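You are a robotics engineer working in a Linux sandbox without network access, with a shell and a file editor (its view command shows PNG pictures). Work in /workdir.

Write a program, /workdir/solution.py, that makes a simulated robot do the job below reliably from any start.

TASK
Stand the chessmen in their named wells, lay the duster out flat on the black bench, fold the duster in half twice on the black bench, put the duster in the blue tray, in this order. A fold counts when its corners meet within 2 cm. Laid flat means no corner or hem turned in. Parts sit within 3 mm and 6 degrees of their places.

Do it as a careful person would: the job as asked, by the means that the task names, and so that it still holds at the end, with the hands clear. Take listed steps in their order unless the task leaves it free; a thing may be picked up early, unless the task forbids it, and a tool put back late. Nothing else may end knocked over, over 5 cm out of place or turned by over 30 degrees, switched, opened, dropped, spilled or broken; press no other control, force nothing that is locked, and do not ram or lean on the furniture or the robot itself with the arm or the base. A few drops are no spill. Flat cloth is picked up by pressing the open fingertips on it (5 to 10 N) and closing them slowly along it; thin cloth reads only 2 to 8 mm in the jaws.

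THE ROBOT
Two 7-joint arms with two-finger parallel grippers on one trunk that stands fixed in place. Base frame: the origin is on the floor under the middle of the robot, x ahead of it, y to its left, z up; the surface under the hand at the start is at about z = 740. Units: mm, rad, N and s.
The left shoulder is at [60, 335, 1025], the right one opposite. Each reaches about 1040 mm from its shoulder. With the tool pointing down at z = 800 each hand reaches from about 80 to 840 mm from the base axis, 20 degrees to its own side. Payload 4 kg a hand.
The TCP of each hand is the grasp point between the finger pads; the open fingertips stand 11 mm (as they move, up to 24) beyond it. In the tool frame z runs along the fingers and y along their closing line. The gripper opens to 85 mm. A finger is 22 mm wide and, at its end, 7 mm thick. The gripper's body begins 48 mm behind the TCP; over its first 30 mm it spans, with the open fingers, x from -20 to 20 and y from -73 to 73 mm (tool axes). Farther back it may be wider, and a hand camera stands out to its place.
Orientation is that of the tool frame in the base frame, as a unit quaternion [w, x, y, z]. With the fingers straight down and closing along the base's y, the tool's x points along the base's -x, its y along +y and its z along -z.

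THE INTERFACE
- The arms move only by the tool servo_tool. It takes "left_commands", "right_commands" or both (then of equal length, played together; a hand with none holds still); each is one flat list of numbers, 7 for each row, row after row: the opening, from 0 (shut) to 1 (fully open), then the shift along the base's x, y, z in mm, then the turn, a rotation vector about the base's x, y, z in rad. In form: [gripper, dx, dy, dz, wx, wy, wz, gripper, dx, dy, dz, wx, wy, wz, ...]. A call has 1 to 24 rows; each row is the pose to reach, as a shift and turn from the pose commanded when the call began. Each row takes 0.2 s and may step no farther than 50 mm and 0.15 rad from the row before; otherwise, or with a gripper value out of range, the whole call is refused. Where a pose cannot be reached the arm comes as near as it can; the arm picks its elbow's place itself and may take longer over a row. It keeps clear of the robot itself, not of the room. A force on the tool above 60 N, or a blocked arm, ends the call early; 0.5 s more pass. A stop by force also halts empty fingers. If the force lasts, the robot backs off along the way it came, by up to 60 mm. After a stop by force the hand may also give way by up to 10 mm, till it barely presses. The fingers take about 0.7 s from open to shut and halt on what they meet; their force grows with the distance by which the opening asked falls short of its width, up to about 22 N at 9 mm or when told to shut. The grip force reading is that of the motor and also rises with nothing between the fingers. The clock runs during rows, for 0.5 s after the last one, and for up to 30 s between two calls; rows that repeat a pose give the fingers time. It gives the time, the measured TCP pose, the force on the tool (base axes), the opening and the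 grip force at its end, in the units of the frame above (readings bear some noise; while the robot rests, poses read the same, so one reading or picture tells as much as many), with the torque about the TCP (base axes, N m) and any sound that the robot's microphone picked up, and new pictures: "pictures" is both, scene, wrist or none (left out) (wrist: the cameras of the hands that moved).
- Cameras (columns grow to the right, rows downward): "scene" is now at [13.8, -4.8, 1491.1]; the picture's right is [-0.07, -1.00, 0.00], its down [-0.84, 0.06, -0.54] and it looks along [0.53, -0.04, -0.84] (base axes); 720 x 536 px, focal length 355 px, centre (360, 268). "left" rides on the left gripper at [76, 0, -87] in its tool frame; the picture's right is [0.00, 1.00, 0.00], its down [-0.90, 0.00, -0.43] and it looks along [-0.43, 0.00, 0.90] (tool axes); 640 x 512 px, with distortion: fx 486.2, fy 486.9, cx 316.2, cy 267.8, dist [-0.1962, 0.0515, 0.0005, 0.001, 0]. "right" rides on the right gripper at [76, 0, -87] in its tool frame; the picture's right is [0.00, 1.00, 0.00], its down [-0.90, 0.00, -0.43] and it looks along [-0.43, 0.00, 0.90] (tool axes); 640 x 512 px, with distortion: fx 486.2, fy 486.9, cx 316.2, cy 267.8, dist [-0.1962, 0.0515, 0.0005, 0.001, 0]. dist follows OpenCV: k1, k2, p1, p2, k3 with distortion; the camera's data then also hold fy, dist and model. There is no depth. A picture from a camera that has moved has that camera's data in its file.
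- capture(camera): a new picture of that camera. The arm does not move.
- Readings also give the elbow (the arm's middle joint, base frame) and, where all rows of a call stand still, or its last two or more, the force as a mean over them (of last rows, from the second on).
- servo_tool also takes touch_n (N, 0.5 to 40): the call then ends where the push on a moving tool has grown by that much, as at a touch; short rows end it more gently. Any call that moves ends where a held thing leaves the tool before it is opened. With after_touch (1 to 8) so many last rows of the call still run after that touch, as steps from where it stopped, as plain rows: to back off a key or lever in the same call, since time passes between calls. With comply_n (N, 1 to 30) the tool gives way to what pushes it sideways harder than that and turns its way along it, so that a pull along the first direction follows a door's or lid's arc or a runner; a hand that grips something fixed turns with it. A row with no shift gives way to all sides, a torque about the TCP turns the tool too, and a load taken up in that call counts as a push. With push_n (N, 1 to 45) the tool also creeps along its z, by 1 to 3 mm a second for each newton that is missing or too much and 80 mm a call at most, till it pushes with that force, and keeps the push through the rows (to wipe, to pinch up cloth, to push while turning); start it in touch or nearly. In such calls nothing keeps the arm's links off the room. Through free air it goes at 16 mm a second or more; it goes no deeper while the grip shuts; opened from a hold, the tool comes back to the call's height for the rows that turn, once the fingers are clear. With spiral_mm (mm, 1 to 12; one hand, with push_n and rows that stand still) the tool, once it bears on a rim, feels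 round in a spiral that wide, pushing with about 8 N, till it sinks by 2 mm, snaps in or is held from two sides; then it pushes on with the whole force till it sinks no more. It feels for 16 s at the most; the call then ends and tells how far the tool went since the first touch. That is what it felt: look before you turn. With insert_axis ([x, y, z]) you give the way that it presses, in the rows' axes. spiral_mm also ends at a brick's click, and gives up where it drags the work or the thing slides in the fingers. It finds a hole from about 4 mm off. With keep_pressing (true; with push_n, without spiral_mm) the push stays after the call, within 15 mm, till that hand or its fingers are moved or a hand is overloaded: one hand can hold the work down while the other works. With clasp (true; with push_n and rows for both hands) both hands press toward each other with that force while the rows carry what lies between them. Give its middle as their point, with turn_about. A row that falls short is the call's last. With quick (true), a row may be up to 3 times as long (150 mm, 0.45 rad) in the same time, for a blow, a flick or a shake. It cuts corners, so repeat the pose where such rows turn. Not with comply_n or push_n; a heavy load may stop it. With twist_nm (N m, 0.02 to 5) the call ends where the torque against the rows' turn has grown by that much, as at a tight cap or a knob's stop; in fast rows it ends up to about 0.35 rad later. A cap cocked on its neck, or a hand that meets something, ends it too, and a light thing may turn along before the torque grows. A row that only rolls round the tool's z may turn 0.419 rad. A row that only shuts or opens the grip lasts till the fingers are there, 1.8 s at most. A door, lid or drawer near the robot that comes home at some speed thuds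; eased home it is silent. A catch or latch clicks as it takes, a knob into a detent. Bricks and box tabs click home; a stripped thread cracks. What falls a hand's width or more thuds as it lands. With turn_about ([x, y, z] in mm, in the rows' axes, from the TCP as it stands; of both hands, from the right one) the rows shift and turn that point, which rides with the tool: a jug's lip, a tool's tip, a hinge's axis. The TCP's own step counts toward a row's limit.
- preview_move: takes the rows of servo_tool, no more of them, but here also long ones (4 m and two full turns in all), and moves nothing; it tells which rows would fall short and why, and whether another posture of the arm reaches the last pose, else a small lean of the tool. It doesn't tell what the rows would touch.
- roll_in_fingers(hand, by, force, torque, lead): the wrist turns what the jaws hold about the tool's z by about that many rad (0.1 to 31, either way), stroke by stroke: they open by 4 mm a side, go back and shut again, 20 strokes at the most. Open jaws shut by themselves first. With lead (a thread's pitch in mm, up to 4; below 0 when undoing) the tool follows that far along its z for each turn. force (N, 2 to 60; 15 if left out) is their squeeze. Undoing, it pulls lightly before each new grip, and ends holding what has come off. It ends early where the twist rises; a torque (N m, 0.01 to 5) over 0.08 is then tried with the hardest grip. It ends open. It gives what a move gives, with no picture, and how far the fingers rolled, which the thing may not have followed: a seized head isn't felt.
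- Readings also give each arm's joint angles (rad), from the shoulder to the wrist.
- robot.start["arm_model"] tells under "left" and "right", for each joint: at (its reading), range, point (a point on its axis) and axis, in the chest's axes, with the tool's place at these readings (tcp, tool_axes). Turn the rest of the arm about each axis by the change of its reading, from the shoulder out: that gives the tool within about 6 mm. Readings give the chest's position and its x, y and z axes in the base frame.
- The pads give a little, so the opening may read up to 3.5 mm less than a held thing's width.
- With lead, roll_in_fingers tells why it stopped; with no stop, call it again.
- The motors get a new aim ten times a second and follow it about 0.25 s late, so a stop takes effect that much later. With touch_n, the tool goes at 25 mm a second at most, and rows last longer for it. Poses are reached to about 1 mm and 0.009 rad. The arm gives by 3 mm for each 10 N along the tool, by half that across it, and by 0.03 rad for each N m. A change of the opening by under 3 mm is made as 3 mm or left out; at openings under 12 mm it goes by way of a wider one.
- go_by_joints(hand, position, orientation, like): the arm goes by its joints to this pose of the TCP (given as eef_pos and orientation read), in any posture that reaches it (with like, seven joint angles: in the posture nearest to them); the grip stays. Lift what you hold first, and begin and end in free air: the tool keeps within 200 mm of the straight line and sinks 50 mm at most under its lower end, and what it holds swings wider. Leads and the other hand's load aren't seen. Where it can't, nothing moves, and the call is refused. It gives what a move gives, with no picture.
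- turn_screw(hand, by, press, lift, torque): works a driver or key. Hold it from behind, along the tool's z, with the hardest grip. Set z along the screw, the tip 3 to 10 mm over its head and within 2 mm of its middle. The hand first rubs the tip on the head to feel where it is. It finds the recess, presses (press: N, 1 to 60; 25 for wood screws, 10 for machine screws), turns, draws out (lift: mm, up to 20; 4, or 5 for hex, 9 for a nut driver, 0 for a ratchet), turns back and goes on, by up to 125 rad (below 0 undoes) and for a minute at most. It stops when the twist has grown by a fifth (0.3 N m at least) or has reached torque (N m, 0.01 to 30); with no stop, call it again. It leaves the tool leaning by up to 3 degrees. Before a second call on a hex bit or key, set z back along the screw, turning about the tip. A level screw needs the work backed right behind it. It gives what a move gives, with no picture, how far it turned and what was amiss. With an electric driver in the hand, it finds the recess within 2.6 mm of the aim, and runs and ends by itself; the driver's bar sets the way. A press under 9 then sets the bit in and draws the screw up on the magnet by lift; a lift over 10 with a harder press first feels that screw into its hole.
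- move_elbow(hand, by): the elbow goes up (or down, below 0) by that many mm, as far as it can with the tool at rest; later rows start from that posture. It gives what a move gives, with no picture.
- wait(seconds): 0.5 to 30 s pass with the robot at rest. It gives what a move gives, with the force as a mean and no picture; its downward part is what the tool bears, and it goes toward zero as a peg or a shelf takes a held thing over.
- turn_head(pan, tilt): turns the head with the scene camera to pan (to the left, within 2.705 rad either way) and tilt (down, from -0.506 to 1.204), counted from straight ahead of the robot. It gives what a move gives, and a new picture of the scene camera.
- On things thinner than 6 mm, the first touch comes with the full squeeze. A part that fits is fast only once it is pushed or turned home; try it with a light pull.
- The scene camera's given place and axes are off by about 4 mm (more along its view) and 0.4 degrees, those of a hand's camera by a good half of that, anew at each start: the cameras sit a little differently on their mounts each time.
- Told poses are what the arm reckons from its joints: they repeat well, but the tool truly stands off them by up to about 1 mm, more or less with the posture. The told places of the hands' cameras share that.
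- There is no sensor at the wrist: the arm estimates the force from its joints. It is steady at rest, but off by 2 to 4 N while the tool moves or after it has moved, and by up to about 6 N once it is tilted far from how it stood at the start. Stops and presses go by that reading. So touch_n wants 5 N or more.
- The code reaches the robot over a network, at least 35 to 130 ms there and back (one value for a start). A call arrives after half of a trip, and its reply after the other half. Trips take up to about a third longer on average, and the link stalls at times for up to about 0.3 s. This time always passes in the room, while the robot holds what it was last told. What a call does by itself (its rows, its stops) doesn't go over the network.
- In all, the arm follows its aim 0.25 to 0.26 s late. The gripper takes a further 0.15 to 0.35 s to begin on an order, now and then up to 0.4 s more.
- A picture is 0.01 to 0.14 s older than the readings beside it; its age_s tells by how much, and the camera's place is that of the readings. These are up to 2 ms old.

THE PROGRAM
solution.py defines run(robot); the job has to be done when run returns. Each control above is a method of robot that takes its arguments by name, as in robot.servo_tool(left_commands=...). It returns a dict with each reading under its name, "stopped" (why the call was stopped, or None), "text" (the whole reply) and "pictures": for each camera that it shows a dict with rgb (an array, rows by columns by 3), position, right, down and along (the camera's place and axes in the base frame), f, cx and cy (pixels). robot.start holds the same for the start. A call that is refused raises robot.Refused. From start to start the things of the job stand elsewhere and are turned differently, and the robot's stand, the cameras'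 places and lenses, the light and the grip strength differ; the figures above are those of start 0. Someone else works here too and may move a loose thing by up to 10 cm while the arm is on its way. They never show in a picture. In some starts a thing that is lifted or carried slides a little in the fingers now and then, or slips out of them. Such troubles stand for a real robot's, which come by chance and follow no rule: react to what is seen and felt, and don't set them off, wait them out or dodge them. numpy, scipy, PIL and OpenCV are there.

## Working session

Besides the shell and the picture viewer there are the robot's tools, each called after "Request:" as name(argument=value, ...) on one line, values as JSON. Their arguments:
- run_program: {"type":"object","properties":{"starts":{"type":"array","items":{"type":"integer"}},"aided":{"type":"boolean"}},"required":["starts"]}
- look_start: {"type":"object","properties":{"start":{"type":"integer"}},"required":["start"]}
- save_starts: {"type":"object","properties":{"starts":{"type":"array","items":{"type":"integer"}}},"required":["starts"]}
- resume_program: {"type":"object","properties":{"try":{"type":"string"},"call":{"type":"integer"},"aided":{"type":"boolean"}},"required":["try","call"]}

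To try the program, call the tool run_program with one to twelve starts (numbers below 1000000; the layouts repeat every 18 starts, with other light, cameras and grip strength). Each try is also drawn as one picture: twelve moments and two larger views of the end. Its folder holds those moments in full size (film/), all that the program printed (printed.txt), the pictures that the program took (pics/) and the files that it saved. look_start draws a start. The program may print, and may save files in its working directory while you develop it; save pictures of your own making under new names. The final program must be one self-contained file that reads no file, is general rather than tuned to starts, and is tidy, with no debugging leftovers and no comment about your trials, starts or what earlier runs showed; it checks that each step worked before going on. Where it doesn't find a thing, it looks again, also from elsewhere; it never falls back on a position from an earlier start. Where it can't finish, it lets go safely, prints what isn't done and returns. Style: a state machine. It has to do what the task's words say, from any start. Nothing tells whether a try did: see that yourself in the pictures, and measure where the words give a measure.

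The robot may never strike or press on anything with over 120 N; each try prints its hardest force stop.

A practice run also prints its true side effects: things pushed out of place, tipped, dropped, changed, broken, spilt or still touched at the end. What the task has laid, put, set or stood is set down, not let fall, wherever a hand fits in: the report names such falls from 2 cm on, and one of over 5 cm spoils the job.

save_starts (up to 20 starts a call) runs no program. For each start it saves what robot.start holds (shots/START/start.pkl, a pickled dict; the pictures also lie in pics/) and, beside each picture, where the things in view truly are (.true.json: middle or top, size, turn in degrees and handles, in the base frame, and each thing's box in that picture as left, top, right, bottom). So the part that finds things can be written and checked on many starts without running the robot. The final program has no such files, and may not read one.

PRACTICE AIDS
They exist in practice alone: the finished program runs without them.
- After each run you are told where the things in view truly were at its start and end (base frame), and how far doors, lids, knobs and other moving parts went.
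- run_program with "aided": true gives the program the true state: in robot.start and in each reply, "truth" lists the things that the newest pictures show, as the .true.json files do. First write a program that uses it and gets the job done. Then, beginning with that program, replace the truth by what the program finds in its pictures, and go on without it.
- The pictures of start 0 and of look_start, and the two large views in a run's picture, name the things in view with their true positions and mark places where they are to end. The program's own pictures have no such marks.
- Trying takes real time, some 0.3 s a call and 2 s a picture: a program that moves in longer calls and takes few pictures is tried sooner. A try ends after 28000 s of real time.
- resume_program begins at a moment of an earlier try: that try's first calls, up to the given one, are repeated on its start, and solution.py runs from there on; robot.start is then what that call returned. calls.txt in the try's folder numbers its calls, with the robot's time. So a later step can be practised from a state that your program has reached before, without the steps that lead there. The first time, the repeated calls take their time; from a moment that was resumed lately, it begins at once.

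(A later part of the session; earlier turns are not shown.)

```bash
cd /workdir && ls && wc -l src/*.py dev/*.py
```

```text
__pycache__
dev
pics
runs
shots
solution.py
src
start0
    76 src/a_head.py
   194 src/b_arm.py
    63 src/c_view.py
    99 src/d_colour.py
   171 src/e_chess.py
   198 src/f_stand.py
   115 src/g_hand.py
   175 src/h_duster.py
   381 src/k_chessjob.py
   406 src/m_clothjob.py
    84 dev/cl.py
     3 dev/crops.py
    67 dev/dbg.py
     8 dev/e.py
     4 dev/e_chess.py
    22 dev/e_flat.py
    26 dev/layouts.py
  1945 dev/lib.py
    14 dev/mont.py
    18 dev/scans.py
    20 dev/seq.py
    23 dev/t_pieces.py
    24 dev/t_plan.py
    19 dev/t_stand.py
     4 dev/tips.py
    26 dev/x14.py
    17 dev/x7.py
    34 dev/xf.py
    68 dev/xlib.py
  4304 total
```

```bash
cd /workdir && cat src/a_head.py src/b_arm.py src/c_view.py
```

```text
"""Stand the chessmen in their wells, then lay out, fold and put away the duster.

Units are mm, rad and N, in the robot's base frame. The job is a state machine (class Job);
every state looks before it acts and checks its own result.
"""
import itertools

import cv2
import numpy as np
from scipy import ndimage
from scipy.optimize import least_squares, linear_sum_assignment
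from scipy.spatial.transform import Rotation

UP = np.array([0.0, 0.0, 1.0])
BENCH_Z = 740.0


class Setback(Exception):
    """A step did not work; the state machine looks again and retries."""


# ---------------------------------------------------------------- geometry

def unit(v):
    v = np.asarray(v, float)
    return v / max(np.linalg.norm(v), 1e-9)


def wrap(angle, period=2 * np.pi):
    return (angle + period / 2) % period - period / 2


def heading(angle):
    return np.array([np.cos(angle), np.sin(angle)])


def bearing(v):
    return float(np.arctan2(v[1], v[0]))


def left_of(v):
    return np.array([-v[1], v[0]])


def at_height(xy, z):
    """Points in the plane, lifted to height z."""
    xy = np.asarray(xy, float)[..., :2]
    return np.concatenate([xy, np.broadcast_to(z, xy.shape[:-1])[..., None]], -1)


def turn(rotvec):
    return Rotation.from_rotvec(rotvec).as_matrix()


def turn_z(angle):
    return turn([0.0, 0.0, angle])


def rotvec_of(matrix):
    return Rotation.from_matrix(matrix).as_rotvec()


TOOL_DOWN = np.diag([-1.0, 1.0, -1.0])


def tool_frame(yaw, lean=0.0):
    """Fingers down, the camera looking toward `yaw`; `lean` swings the fingers that way too."""
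    return turn_z(yaw) @ TOOL_DOWN @ turn([0.0, -lean, 0.0])


def swing_and_yaw(frame):
    """Splits a tool frame into a swing away from straight down and a yaw."""
    axis = np.cross(-UP, frame[:, 2])
    swing = unit(axis) * np.arctan2(np.linalg.norm(axis), -frame[2, 2])
    return swing, bearing(-(turn(-swing) @ frame)[:, 0])


# ---------------------------------------------------------------- arms

FULL_OPENING = 85.0
UPPER_ARM, FOREARM, WRIST_TO_TCP = 421.0, 314.4, 309.5
ROWS_PER_CALL = 20


def fingertip_reach(opening):
    """How far the fingertips stand beyond the TCP at this opening."""
    return np.interp(opening, [0, 20, 43, 65, 85], [24.0, 23.6, 21.6, 17.5, 11.0])


class Arm:
    """One arm: its readings, what it can reach, and straight paths for it."""

    def __init__(self, body, name):
        self.body, self.name = body, name
        self.side = 1 if name == 'left' else -1
        self.shoulder = np.array([60.0, 335.0 * self.side, 1025.0])
        self.grip = min(self.opening, FULL_OPENING)

    def reading(self, key):
        return np.array(self.body.readings[f'{self.name}_{key}'], float)

    @property
    def position(self):
        return self.reading('eef_pos')

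    @property
    def frame(self):
        return Rotation.from_quat(np.roll(self.reading('orientation'), -1)).as_matrix()

    @property
    def opening(self):
        return float(self.reading('opening'))

    @property
    def roll(self):
        return np.pi - self.side * self.reading('joint angles')[6]

    def posture(self, position, frame):
        """With the elbow up: shoulder-to-wrist span, wrist bend, wrist roll (0..2 pi), and the
        upper arm's bearing and rise."""
        reach = np.asarray(position, float) - WRIST_TO_TCP * frame[:, 2] - self.shoulder
        span = np.linalg.norm(reach)
        cos_rise = (UPPER_ARM ** 2 + span ** 2 - FOREARM ** 2) / (2 * UPPER_ARM * span)
        rise = np.arccos(np.clip(cos_rise, -1, 1)) + np.arcsin(reach[2] / span)
        elbow = UPPER_ARM * np.append(np.cos(rise) * unit(reach[:2]), np.sin(rise))
        forearm = unit(reach - elbow)
        hinge = unit(np.cross(forearm, frame[:, 2]))
        bend = np.arccos(np.clip(forearm @ frame[:, 2], -1, 1))
        roll = np.arctan2(-hinge @ frame[:, 0], hinge @ frame[:, 1]) % (2 * np.pi)
        return span, bend, roll, bearing(reach), rise

    def can_reach(self, position, frame):
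        span, bend, roll, _, _ = self.posture(position, frame)
        return 256 < span < 718 and 0.25 < bend < 1.95 and abs(roll - np.pi) < 2.85

    def strain(self, position, frame):
        """Zero for an easy pose, one at the limit of a joint; an upright upper arm adds a little."""
        span, bend, roll, _, rise = self.posture(position, frame)
        return max(0, (span - 640) / 75, (330 - span) / 70, (bend - 1.6) / 0.35, (0.6 - bend) / 0.35,
                   (abs(roll - np.pi) - 1.9) / 0.8, min((rise - 1.25) / 0.35, 0.7))

    def links(self, position, frame):
        """Points along the arm and the hand, and at the camera, with the elbow up."""
        _, _, _, toward, rise = self.posture(position, frame)
        elbow = self.shoulder + UPPER_ARM * np.append(np.cos(rise) * heading(toward), np.sin(rise))
        wrist, steps = position - WRIST_TO_TCP * frame[:, 2], np.linspace(0, 1, 9)[:, None]
        bumps = position + np.array([(50, 0, -105), (45, 0, -160), (0, 25, -70), (0, -25, -70)]) @ frame.T
        return np.concatenate([elbow + 0.5 * steps[::2] * (self.shoulder - elbow), elbow + steps * (wrist - elbow),
                               wrist + 0.7 * steps * (position - wrist), bumps])

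    def straighten(self):
        """Brings the elbow back up if the arm has wound itself into an odd posture."""
        joints = self.reading('joint angles')
        span, bend, roll, toward, rise = self.posture(self.position, self.frame)
        if max(abs(joints[0] + self.side * toward), abs(joints[2]), abs(joints[4])) > 1.3:
            elbow = np.arccos(np.clip((span ** 2 - UPPER_ARM ** 2 - FOREARM ** 2) / (2 * UPPER_ARM * FOREARM), -1, 1))
            like = [-self.side * toward, np.pi / 2 - rise, 0, elbow, 0, bend, self.side * (np.pi - roll)]
            flog('straighten',self.name,joints,np.array(like)) #DBG
            self.body.call('go_by_joints', hand=self.name, position=self.position.tolist(),
                           orientation=self.reading('orientation').tolist(), like=[float(q) for q in like])

    def path(self, waypoints, step=45.0, start=None):
        """Rows (grip, position, frame) through waypoints (position, frame), either may be None.

        The wrist turns the way round that keeps its last joint in range.
        """
        position, frame, roll = self.position if start is None else start, self.frame, self.roll
        swing, yaw = swing_and_yaw(frame)
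        toward = bearing(position - WRIST_TO_TCP * frame[:, 2] - self.reading('elbow'))
        rows = []
        for goal, goal_frame in waypoints:
            goal = position if goal is None else np.asarray(goal, float)
            keep_frame = goal_frame is None
            goal_frame = frame if keep_frame else goal_frame
            goal_swing, goal_yaw = swing_and_yaw(goal_frame)
            _, _, goal_roll, goal_toward, _ = self.posture(goal, goal_frame)
            expected = 0.0 if keep_frame else goal_roll - roll + wrap(goal_toward - toward)
            yaw_change = expected + wrap(goal_yaw - yaw - expected)
            swing_change = np.linalg.norm(goal_swing - swing)
            count = int(np.ceil(max(np.linalg.norm(goal - position) / step,
                                    (abs(yaw_change) + swing_change) / 0.14, 1)))
            for t in np.arange(1, count + 1) / count:
                between = turn(swing + t * (goal_swing - swing)) @ tool_frame(yaw + t * yaw_change)
                rows.append((self.grip, position + t * (goal - position), between))
            roll += yaw_change - wrap(goal_toward - toward)
            position, frame, swing, yaw, toward = goal, goal_frame, goal_swing, goal_yaw, goal_toward
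        return rows

    def move(self, *waypoints, step=45.0, grip=None):
        if grip is not None:
            self.grip = grip
        self.body.play({self: self.path(waypoints, step)})

    def shift(self, by, step=45.0, **options):
        """A straight move relative to the commanded pose. Tells whether it was stopped."""
        count = int(np.clip(np.ceil(np.linalg.norm(by) / step), 1, 24))
        rows = [[self.grip / FULL_OPENING, *np.multiply(by, (k + 1) / count), 0, 0, 0]
                for k in range(count)]
        return self.body.servo({self: rows}, **options)

    def set_grip(self, opening, rows=1, **options):
        steps = np.linspace(self.grip, opening, rows + 1)[1:]
        self.grip = opening
        self.body.servo({self: [[g / FULL_OPENING, 0, 0, 0, 0, 0, 0] for g in steps]}, **options)


class Body:
    """The robot: both arms, the head and the cameras."""

    def __init__(self, robot):
        self.robot = robot
        self.readings = dict(robot.start)
        self.left, self.right = Arm(self, 'left'), Arm(self, 'right')
        self.arms = (self.left, self.right)
        self.mount_errors = {}

    def call(self, control, **arguments):
        try:
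            reply = getattr(self.robot, control)(**arguments)
        except self.robot.Refused as refusal:
            raise Setback(f'{control} was refused: {refusal}') from refusal
        self.readings.update(reply)
        trace(self,control,arguments) #DBG
        return reply

    def servo(self, rows_by_arm, **options):
        commands = {f'{arm.name}_commands': [float(v) for row in rows for v in row]
                    for arm, rows in rows_by_arm.items()}
        return bool(self.call('servo_tool', **commands, **options)['stopped'])

    def play(self, paths, tolerance=8.0):
        """Plays the arms' paths together, and raises a Setback if one does not get there."""
        count = max(len(path) for path in paths.values())
        bases = {arm: (arm.position, arm.frame) for arm in paths}
        for first in range(0, count, ROWS_PER_CALL):
            rows = {arm: [] for arm in paths}
            for arm, path in paths.items():
                origin, origin_frame = bases[arm]
                for k in range(first, min(first + ROWS_PER_CALL, count)):
                    grip, position, frame = path[min(k, len(path) - 1)]
                    rows[arm].append([grip / FULL_OPENING, *(position - origin),
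                                      *rotvec_of(frame @ origin_frame.T)])
                arm.grip, bases[arm] = grip, (position, frame)
            stopped = self.servo(rows)
            for arm, (position, frame) in bases.items():
                if (np.linalg.norm(arm.position - position) > tolerance
                        or np.linalg.norm(rotvec_of(frame @ arm.frame.T)) > 0.08):
                    why = self.readings['stopped'] if stopped else 'out of reach'
                    flog('short',arm.name,arm.position,position,rotvec_of(frame @ arm.frame.T)*57,arm.reading('joint angles'),self.readings['stopped']) #DBG
                    raise Setback(f'the {arm.name} hand did not arrive: {why}')

    def gap_between(self, poses):
        """How near the middle lines of the two arms come, given a pose for each."""
        left, right = (arm.links(*poses[arm]) for arm in self.arms)
        return np.linalg.norm(left[:, None] - right, axis=2).min()

    def move_both(self, left_waypoints, right_waypoints, step=45.0):
        self.play({self.left: self.left.path(left_waypoints, step),
                   self.right: self.right.path(right_waypoints, step)})

    def look(self, camera):
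        picture = self.call('capture', camera=camera)['pictures'][camera]
        return View(picture, self.mount_errors.get(camera))

    def aim_head(self, point):
        """Turns the head toward a point and returns its view."""
        pan = bearing(point)
        tilt = min(np.arctan2(1490.0 - point[2], np.hypot(point[0], point[1])), 1.2)
        return View(self.call('turn_head', pan=pan, tilt=float(tilt))['pictures']['scene'])


# ---------------------------------------------------------------- pictures

class View:
    """A picture without lens distortion, and its pinhole camera."""

    def __init__(self, picture, mount_error=None):
        self.rgb = np.ascontiguousarray(picture['rgb'])
        self.valid = np.ones(self.rgb.shape[:2], bool)
        self.f = float(picture['f'])
        self.centre = np.array([picture['cx'], picture['cy']], float)
        if 'dist' in picture:
            self._undistort(picture)
        axes = np.array([picture[k] for k in ('right', 'down', 'along')], float).T
        self.told = np.array(picture['position'], float), Rotation.from_matrix(axes).as_matrix()
        self.correct(np.zeros(6) if mount_error is None else mount_error)

    def _undistort(self, picture, border=45):
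        height, width = self.valid.shape
        lens = np.array([[self.f, 0, self.centre[0]],
                         [0, picture.get('fy', self.f), self.centre[1]], [0, 0, 1]])
        self.centre = self.centre + border
        pinhole = np.array([[self.f, 0, self.centre[0]], [0, self.f, self.centre[1]], [0, 0, 1]])
        u, v = cv2.initUndistortRectifyMap(lens, np.array(picture['dist'], float), None, pinhole,
                                           (width + 2 * border, height + 2 * border), cv2.CV_32FC1)
        self.rgb = cv2.remap(self.rgb, u, v, cv2.INTER_LINEAR, borderMode=cv2.BORDER_REPLICATE)
        self.valid = (u > 1) & (u < width - 2) & (v > 1) & (v < height - 2)

    def correct(self, mount_error):
        """Applies the camera's mounting error: a shift and a turn in its own axes."""
        position, axes = self.told
        self.position = position + axes @ mount_error[:3]
        self.axes = axes @ turn(mount_error[3:])

    def project(self, points):
        local = (np.asarray(points, float) - self.position) @ self.axes
        return self.centre + self.f * local[..., :2] / np.maximum(local[..., 2:], 1.0)

    def rays(self, pixels):
        return at_height((np.asarray(pixels, float) - self.centre) / self.f, 1.0) @ self.axes.T

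    def on_plane(self, pixels, z):
        rays = self.rays(pixels)
        return self.position + rays * (z - self.position[2]) / np.minimum(rays[..., 2:], -1e-3)

    def sample(self, image, points):
        """The image's values where these points appear; zero outside the picture."""
        pixels = self.project(points).astype(np.float32)
        return pick(image, pixels)

    def sees(self, points):
        return self.sample(self.valid, points) > 0.99


def pick(image, pixels):
    """Bilinear samples of an image at an array of pixel positions."""
    image = np.asarray(image, np.float32)
    flat = np.asarray(pixels, np.float32).reshape(-1, 2)
    width = 1024
    padded = np.resize(flat, (-(-max(len(flat), 1) // width), width, 2))
    values = cv2.remap(image, padded, None, cv2.INTER_LINEAR).reshape(-1, *image.shape[2:])
    return values[:len(flat)].reshape(np.shape(pixels)[:-1] + image.shape[2:])
```

```bash
cd /workdir && cat src/m_clothjob.py
```

```text
# ---------------------------------------------------------------- handling the duster

PRESS = 7.0
SCAN_HEIGHT, SCAN_RADIUS = 420.0, 95.0
CAMERA_TILT = 0.445
UPRIGHT = np.zeros(3)


class Hold:
    """Where and how a hand pinches the duster; the pleat that it raises runs along `body`."""

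    def __init__(self, arm, place, body, opening):
        self.arm, self.place, self.opening = arm, np.array(place, float), opening
        self.body = body          # the way from the fingers into the cloth
        self.yaw = bearing(body)
        self.turn = 0.0           # how far the hand turns before it lets go

    def pose(self, rise=0.0):
        """The hand over the hold; far out it leans, in the way that keeps both fingertips level."""
        for lean in (0, 0.1, -0.1, 0.2, -0.2, 0.3, -0.3):
            frame = tool_frame(self.yaw, lean)
            position = at_height(self.place, BENCH_Z + 11 * abs(lean)) - fingertip_reach(self.opening) * frame[:, 2]
            if np.linalg.norm(position + 110 * UP - WRIST_TO_TCP * frame[:, 2] - self.arm.shoulder) < 712:
                break
        return position + rise * UP, frame


def fingertip_pose(arm, tip, frame):
    """The shut hand's pose with its fingertips at `tip`, leaning from `frame` only as far as reach demands."""
    axis = np.cross(-UP, at_height(unit(tip[:2] - arm.shoulder[:2]), 0))
    for swing in itertools.chain([0], *((a, -a) for a in np.radians(np.arange(2, 62, 2)))):
        leaning = turn(swing * axis) @ frame
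        position = tip - fingertip_reach(0) * leaning[:, 2]
        if 280 < np.linalg.norm(position - WRIST_TO_TCP * leaning[:, 2] - arm.shoulder) < 695:
            break
    return position, leaning


class Carry:
    """One hold, or two (left, right) that are moved like the ends of a bar.

    A station is the bar's middle, the fingertips' height over the bench, the share of the
    bar's swing and of the hands' turns that is done, and the hands' lean.
    """

    def __init__(self, holds, swing=0.0):
        self.holds, self.swing = holds, swing
        self.arms = [hold.arm for hold in holds]
        self.width = np.linalg.norm(holds[0].place - holds[-1].place)

    @property
    def middle(self):
        return (self.holds[0].place + self.holds[-1].place) / 2

    def bar(self, share=1.0):
        return heading(bearing(self.holds[0].place - self.holds[-1].place) + share * self.swing)

    def poses(self, hold, stations):
        end = self.width / 2 * (1 if hold is self.holds[0] else -1)
        return [fingertip_pose(hold.arm, at_height(middle + end * self.bar(share), BENCH_Z + rise),
                               turn(lean) @ tool_frame(hold.yaw + share * hold.turn))
                for middle, rise, share, lean in stations]

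    def ways(self, stations):
        return {hold.arm: self.poses(hold, stations) for hold in self.holds}

    def rising(self, goal, rise):
        """Stations that lift what is held and bring it over a place."""
        return [(self.middle + gone * (goal - self.middle), 30 + climbed * (rise - 30), gone, UPRIGHT)
                for climbed, gone in ((0.5, 0), (0.8, 0.15), (0.95, 0.4), (1, 0.7), (1, 1))]


def find_front_edge(view):
    """The x of the bench's front edge: its lit top begins behind its shaded face."""
    plan = Plan((170, -240), (450, 240), 2.0)
    shade = np.log(np.median(plan.of(view, view.rgb[..., 2]), 1) + 5)
    return plan.points[ndimage.gaussian_filter1d(shade, 1.5, order=1).argmax(), 0, 0] + 8


class Handling(Workplace):
    """Ways to look at the duster, to pinch it, to carry it and to let it go."""

    def __init__(self, robot):
        super().__init__(robot)
        self.front = self.lane = self.shape = None

    def find_tray(self):
        """Measures the tray, and with it the right hand camera's mounting."""
        arm, views = self.right, []
        view = self.body.aim_head((480, -250, BENCH_Z))
        tray, self.front = search_tray(view), find_front_edge(view)
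        if tray is None:
            raise Setback('the tray is not to be seen')
        self.body.mount_errors.pop('right', None)
        self.tray, arm.grip = tray, FULL_OPENING
        for roll, distance in ((0.9, 340), (2.4, 270), (3.9, 340), (5.4, 270)):
            yaws = bearing(tray.centre - arm.shoulder[:2]) + roll + np.array([0, 0.3, -0.3, 0.6, -0.6])
            poses = self.look_poses(arm, tray.place((0, 0)), distance, 0.2, yaws, lean=-0.2)
            if poses:
                self.travel(arm, *poses[0][1:])
                view = self.body.look('right')
                seen = PlateView(Tray, view, fingers_in(view, arm))
                found = seen.fit(search_tray(view) or tray, (14, 7, 4, 2, 1.5), free_height=3)
                flog('tray view',found.pose,found.support,len(seen.which)) #DBG
                if found.support > 0.6:
                    if np.linalg.norm(found.centre - tray.centre) > 20:
                        views = []
                    self.tray = tray = found
                    views.append(seen)
        if len(views) < 3:
            raise Setback('the tray could not be measured')
        self.body.mount_errors['right'], self.tray, gap = calibrate_camera(views, tray)
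        flog('tray',self.body.mount_errors['right'][:3],np.degrees(self.body.mount_errors['right'][3:])*10,self.tray.pose,gap,'front',self.front) #DBG

    def choose_lane(self):
        """Finds a clear place for the flat duster, with a run-up behind it."""
        front = self.front
        square = Plan((-SIDE / 2, -SIDE / 2), (SIDE / 2 + 1, SIDE / 2 + 1), SIDE / 10).points.reshape(-1, 2)
        run_up = Plan((SIDE / 2, -SIDE / 2), (330, SIDE / 2 + 1), SIDE / 10).points.reshape(-1, 2)
        best = (np.inf, None)
        for pose in itertools.product(front + np.arange(190, 275, 14), np.arange(-250, 100, 10),
                                      np.radians([-15, -8, 0, 8])):
            lane = Plate(*pose)
            lying, swept = lane.place(square, BENCH_Z), lane.place(run_up, BENCH_Z)
            gaps = [self.tray.distance(lying).min() * 1.5, self.stand.distance(lying).min(),
                    self.stand.distance(swept).min() + 15, (lying[:, 0].min() - front) * 1.5]
            cost = np.sum(np.exp(-np.array(gaps) / 25)) + (abs(pose[1] + 40) + 4 * abs(pose[0] - 470)) / 2000 + abs(pose[2]) / 3
            if cost < best[0]:
                best = (cost, lane)
        self.lane = lane = best[1]
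        lane.front, lane.back = (front - lane.centre[0]) - abs(np.tan(lane.yaw)) * SIDE / 2, 330.0
        if self.leaflet:
            local = lane.local(self.leaflet.points)
            lane.back = min([lane.back, *local[np.abs(local[:, 1]) < SIDE / 2 + 15, 0] - 20])
        flog('lane',lane.pose,np.degrees(lane.yaw),lane.front,lane.back,best[0]) #DBG

    def spot_duster(self):
        """The duster's rough place, by the head camera."""
        view = self.body.aim_head((480, -80, BENCH_Z))
        found = blobs(yellow_mask(view), 150)
        if not found:
            raise Setback('the duster is not to be seen')
        places = view.on_plane(found[0], BENCH_Z + 10)[:, :2]
        return (places.min(0) + places.max(0)) / 2

    def stand_by(self, arm):
        """The pose where a hand waits, clear of the duster and of the other hand's view."""
        position = np.array([450.0, -70.0 + 450.0 * arm.side, 1000.0])
        return position, tool_frame(bearing(arm.shoulder - position), -0.2)

    def scan(self, centre):
        """Looks down on the duster from four places with a hand camera."""
        options = []
        for arm, yaw in itertools.product(self.body.arms, np.arange(24) * np.pi / 12):
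            poses = []
            for corner in range(4):
                aside = at_height(SCAN_RADIUS * heading(yaw + np.pi / 4 + corner * np.pi / 2), 0)
                frame = turn(np.cross(UP, aside) / SCAN_HEIGHT) @ tool_frame(yaw, -CAMERA_TILT)
                poses.append((at_height(centre, BENCH_Z + SCAN_HEIGHT) + aside - frame @ CAMERA_IN_TOOL, frame))
            cost = max(arm.strain(*pose) for pose in poses) + 0.05 * self.effort(arm, *poses[0])
            options.append((cost + 10 * (arm.name not in self.body.mount_errors), arm, poses))
        cost, arm, poses = min(options, key=lambda option: option[0])
        other = self.left if arm is self.right else self.right
        flog('scan by',arm.name,cost) #DBG
        arm.grip = FULL_OPENING
        away = other.path([self.stand_by(other)])
        self.body.play({arm: arm.path([(None, None)] * min(len(away) - 1, 3) + poses[:1]), other: away})
        other.straighten()
        views, hidden = [], []
        for pose in poses:
            if views:
                arm.move(pose)
            views.append(self.body.look(arm.name))
            hidden.append(fingers_in(views[-1], arm))
        arm.straighten()
        self.shape = Shape(views, hidden, centre)
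        dump(self, views, hidden, centre) #DBG
        return self.shape

    def hand_risk(self, arm, poses, obstacles):
        """How hard it is for an arm to pass through these poses; infinite if it cannot."""
        rolls = [arm.posture(*pose)[2] for pose in poses]
        strain = max(arm.strain(*pose) for pose in poses)
        if strain > 1.05 or np.abs(np.diff(rolls)).max() > 2:
            return np.inf
        gap = min(hand_clearance(*pose, 40, obstacles) for pose in poses)
        return np.inf if gap < 6 else 1.5 * strain ** 2 + 3 / gap

    def arrange(self, carry, stations, turns):
        """Gives each hand its best yaw and turn (cost, angle) for the stations; tells the cost."""
        obstacles, choices = self.obstacles(), []
        for hold, options in zip(carry.holds, turns):
            choices.append([])
            for hold.yaw in bearing(hold.body) + np.array([0, np.pi]):
                if hold.place[0] < self.front + 32 or hand_clearance(*hold.pose(), hold.opening, obstacles) < 7:
                    continue
                for cost, hold.turn in options:
                    poses = [hold.pose(), hold.pose(110), *carry.poses(hold, stations)]
                    cost += self.hand_risk(hold.arm, poses, obstacles)
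                    if cost < np.inf:
                        choices[-1].append((cost, hold.yaw, hold.turn, poses))
                        break
        best = (np.inf, ())
        for choice in itertools.product(*choices):
            cost = sum(option[0] for option in choice)
            if len(choice) > 1 and cost < best[0]:
                gap = min(self.body.gap_between(dict(zip(carry.arms, pair)))
                          for pair in zip(choice[0][3], choice[1][3]))
                cost += np.inf if gap < 104 else max(150 - gap, 0) / 30
            best = min(best, (cost, choice), key=lambda option: option[0])
        for hold, (_, yaw, angle, _) in zip(carry.holds, best[1]):
            hold.yaw, hold.turn = yaw, angle
        return best[0]

    def glide(self, ways, step=30.0):
        """Moves the hands in step through their waypoints (position, frame)."""
        paths = {arm: [(arm.grip, arm.position, arm.frame)] for arm in ways}
        for goals in zip(*ways.values()):
            legs = [(path, goal - path[-1][1], rotvec_of(frame @ path[-1][2].T))
                    for path, (goal, frame) in zip(paths.values(), goals)]
            count = int(np.ceil(max(max(np.linalg.norm(shift) / step, np.linalg.norm(rotvec) / 0.13, 1)
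                                    for _, shift, rotvec in legs)))
            for path, shift, rotvec in legs:
                grip, position, frame = path[-1]
                path += [(grip, position + t * shift, turn(t * rotvec) @ frame)
                         for t in np.arange(1, count + 1) / count]
        self.body.play({arm: path[1:] for arm, path in paths.items()}, tolerance=12)

    def lift(self, arms, by, step=30.0):
        self.glide({arm: [(arm.position + by * UP, arm.frame)] for arm in arms}, step)

    def press(self, holds, force=PRESS):
        self.body.servo({h.arm: [[h.arm.grip / FULL_OPENING, 0, 0, 0, 0, 0, 0]] * 8 for h in holds},
                        push_n=force)

    def hover(self, holds):
        """Brings the open hands over their holds, the nearer one first."""
        for arm in self.body.arms:
            if all(hold.arm is not arm for hold in holds):
                arm.move(self.stand_by(arm))
        for hold in sorted(holds, key=lambda h: np.linalg.norm(h.arm.position[:2] - h.place)):
            hold.arm.grip = hold.opening
            self.travel(hold.arm, *hold.pose(110))

    def pinch(self, holds):
        """Presses the open fingertips on the cloth and closes them along it."""
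        for hold in holds:
            hold.arm.grip = hold.opening
        self.glide({h.arm: [h.pose(35)] for h in holds})
        self.glide({h.arm: [h.pose(6)] for h in holds}, 10)
        self.press(holds)
        count, rows = int(max(hold.opening for hold in holds) / 9), {}
        for hold in holds:
            openings = [*np.linspace(hold.opening, 14, count)[1:], 0]
            rows[hold.arm] = [[opening / FULL_OPENING, 0, 0, 0, 0, 0, 0] for opening in openings]
            hold.arm.grip = 0.0
        self.body.servo(rows, push_n=PRESS)
        self.body.servo({h.arm: [[0, 0, 0, rise, 0, 0, 0] for rise in (6, 14, 22, 30)] for h in holds})
        for h in holds: flog('  pinched',h.arm.name,h.place,h.opening,h.arm.opening) #DBG

    def take_up(self, holds):
        """Pinches at all the holds, deeper in the cloth where it fails."""
        self.hover(holds)
        missing = holds
        for _ in range(3):
            self.pinch(missing)
            missing = [hold for hold in holds if hold.arm.opening < 1.3]
            if not missing:
                return
            for hold in missing:
                hold.place, hold.opening = hold.place + 6 * hold.body, hold.opening + 7
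                hold.arm.set_grip(hold.opening)
        raise Setback('the duster could not be pinched')

    def check_grip(self, carry):
        if min(arm.opening for arm in carry.arms) < 0.9:
            raise Setback('the duster slipped from the fingers')

    def tension(self):
        bar = unit(self.left.position - self.right.position)
        return (self.right.reading('contact_force') - self.left.reading('contact_force')) @ bar / 2

    def stretch(self, carry, widest):
        """Draws the hands apart, step by step, until the cloth between them is just taut."""
        for _ in range(30):
            apart = self.left.position - self.right.position
            carry.width, tension = np.linalg.norm(apart), self.tension()
            if tension > 3.2 or carry.width > widest:
                break
            self.body.servo({arm: [[0, *3 * arm.side * unit(apart), 0, 0, 0]] for arm in carry.arms})
            self.check_grip(carry)
        flog('  stretched',carry.width,tension,self.left.opening,self.right.opening) #DBG
        carry.width -= max(tension - 2.5, 0)

    def shake(self, carry):
        swing = at_height(45 * left_of(carry.bar()), 0)
        rows = [[0, *(k * swing), 0, 0, 0] for k in (1, 1, -1, -1, 1, 1, -1, -1, 0, 0, 0, 0, 0)]
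        self.body.servo({arm: rows for arm in carry.arms}, quick=True)

    def unpinch(self, holds):
        """Presses the fingertips down and opens them, which spreads the pleat again.

        Of two hands' fingers, the inner ones stay put, so that the cloth between them stays taut.
        """
        self.press(holds, 5.0)
        middle, rows = np.mean([hold.arm.position for hold in holds], 0), {}
        for hold in holds:
            closing = at_height(hold.arm.frame[:, 1], 0)
            outward = closing * np.clip(2 * closing @ unit(hold.arm.position - middle), -1, 1)
            rows[hold.arm] = [[o / FULL_OPENING, *outward * o / 2, 0, 0, 0]
                              for o in np.linspace(14, hold.opening + 2, 3)]
            hold.arm.grip = hold.opening + 2
        self.body.servo(rows, push_n=5.0)
        self.body.servo({h.arm: [[h.arm.grip / FULL_OPENING, 0, 0, rise, 0, 0, 0]
                                 for rise in (10, 25, 60, 100, 140)] for h in holds})


class Cloth(Handling):
    """States that lay out, fold and put away the duster."""

    @staticmethod
    def hold_at(arm, spot):
        """A pinch whose pleat runs straight into the cloth, so that it turns no corner or hem in."""
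        return Hold(arm, spot.place + (35 if spot.is_tip else 16) * spot.inward, spot.inward, 40)

    def pair_cost(self, a, b):
        """Low for two spots that are likely to be the ends of one hem."""
        length, along = np.linalg.norm(b.place - a.place), unit(b.place - a.place)
        if length < 135:
            return np.inf
        cost = sum(spot.doubt if spot.is_tip else 3.5 + spot.doubt for spot in (a, b)) - min(length, SIDE) / 70
        cost += 2 * np.clip(self.shape.break_between(a, b) - 0.7, 0, 2) + 3 * (not a.is_tip and not b.is_tip)
        facing = min(a.inward @ along, -b.inward @ along)
        return cost + 20 * max(facing - 0.8, 0) + 8 * (length > SIDE + 12)

    def laying(self, trail, length):
        """Stations that drag the hanging duster down onto the lane, or in over the bench's front edge."""
        lane = self.lane
        if trail > 0:
            end = max(SIDE / 2 - 3 - length, lane.front + 60)
            start = min(end + length + 145, lane.back)
            profile = [(start, length + 45), (start - 10, length - 10), (start - 110, length - 75),
                       (end + 100, 45), (end, 25), (end, 4)]
        else:
            edge = lane.front
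            end = np.clip(edge + length + 50, SIDE / 2 - 22, max(680 - lane.centre[0], SIDE / 2 - 22))
            profile = [(edge - 35, length + 45), (edge - 35, 100), (edge + 30, 45), (end - 60, 25), (end, 18), (end, 4)]
        return [(lane.place((along, 0), BENCH_Z)[:2], rise, 1, UPRIGHT) for along, rise in profile]

    def plan_spread(self, spots, arms, trail=None):
        """Cost, carry and stations for hanging the duster by one or two spots and laying it out."""
        holds = [self.hold_at(arm, spot) for arm, spot in zip(arms, spots)]
        carry, (forward, across) = Carry(holds), self.lane.axes.T
        if len(holds) > 1:
            carry.swing = wrap(bearing(across) - bearing(carry.bar(0)))
            ahead = -left_of(carry.bar(0))
            sides = [hold.body @ ahead for hold in holds]
            trail = np.sign(sum(sides) + 0.004 * (self.shape.centre - carry.middle) @ ahead)
            goals = [forward * (np.sign(side) if abs(side) > 0.3 else trail) - across * arm.side * spot.is_tip
                     for arm, side, spot in zip(arms, sides, spots)]
        else:
            goals = [forward * trail]
        turns = [[(2 * abs(angle) * (1 - share), angle * share) for share in (1, 0.75, 0.5, 0.25)]
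                 for angle in (wrap(bearing(goal) - hold.yaw) for goal, hold in zip(goals, holds))]
        by_corners = len(spots) > 1 and all(spot.is_tip and spot.doubt < 6 for spot in spots)
        length = 265 if by_corners else 320 if len(spots) > 1 else 350
        rising = carry.rising(self.lane.place((120 if trail > 0 else -100, 0), BENCH_Z)[:2], length + 70)
        laying = self.laying(trail, length)
        return self.arrange(carry, rising + laying, turns) + 0.8 * (trail > 0), carry, rising, laying

    def best_spread(self):
        tips, best = self.shape.tips()[:6], (np.inf,)
        options = [(13 + tip.doubt, [tip], [arm], trail)
                   for tip in tips[:4] for arm in self.body.arms for trail in (-1, 1)]
        for a, b in itertools.combinations(tips + self.shape.hems()[:30], 2):
            cost = self.pair_cost(a, b)
            options += [(cost, pair, self.body.arms, None) for pair in ([a, b], [b, a])
                        if unit(pair[0].place - pair[1].place) @ self.lane.axes[:, 1] > -0.45]
        for cost, *option in sorted(options, key=lambda option: option[0])[:120]:
            if cost + 1 >= best[0]:
                break
            extra, *plan = self.plan_spread(*option)
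            if cost + extra < best[0]:
                best = (cost + extra, *plan)
                self.note=''.join('c' if p.is_tip else 'h' for p in option[0])+('-' if plan[2][0][0][0]<plan[2][-1][0][0] else '+'); said=(cost,extra,self.note,*[(p.place.round().tolist(),round(p.doubt,1)) for p in option[0]]) #DBG
        if best[0] == np.inf:
            raise Setback('the duster is out of reach')
        flog(' spread',*said) #DBG
        return best[1:]

    def spread(self):
        """Hangs the duster by the best spots that show, and drags it out over the lane."""
        carry, rising, laying = self.best_spread()
        self.take_up(carry.holds)
        carry.width = np.linalg.norm(carry.holds[0].place - carry.holds[-1].place)
        self.glide(carry.ways(rising), 40)
        self.check_grip(carry)
        if len(carry.holds) > 1:
            self.stretch(carry, 300)
            self.glide(carry.ways(rising[-1:]))
        self.shake(carry)
        self.glide(carry.ways(laying), 28)
        self.unpinch(carry.holds)
        self.note+=f'{carry.width:.0f}' #DBG
```

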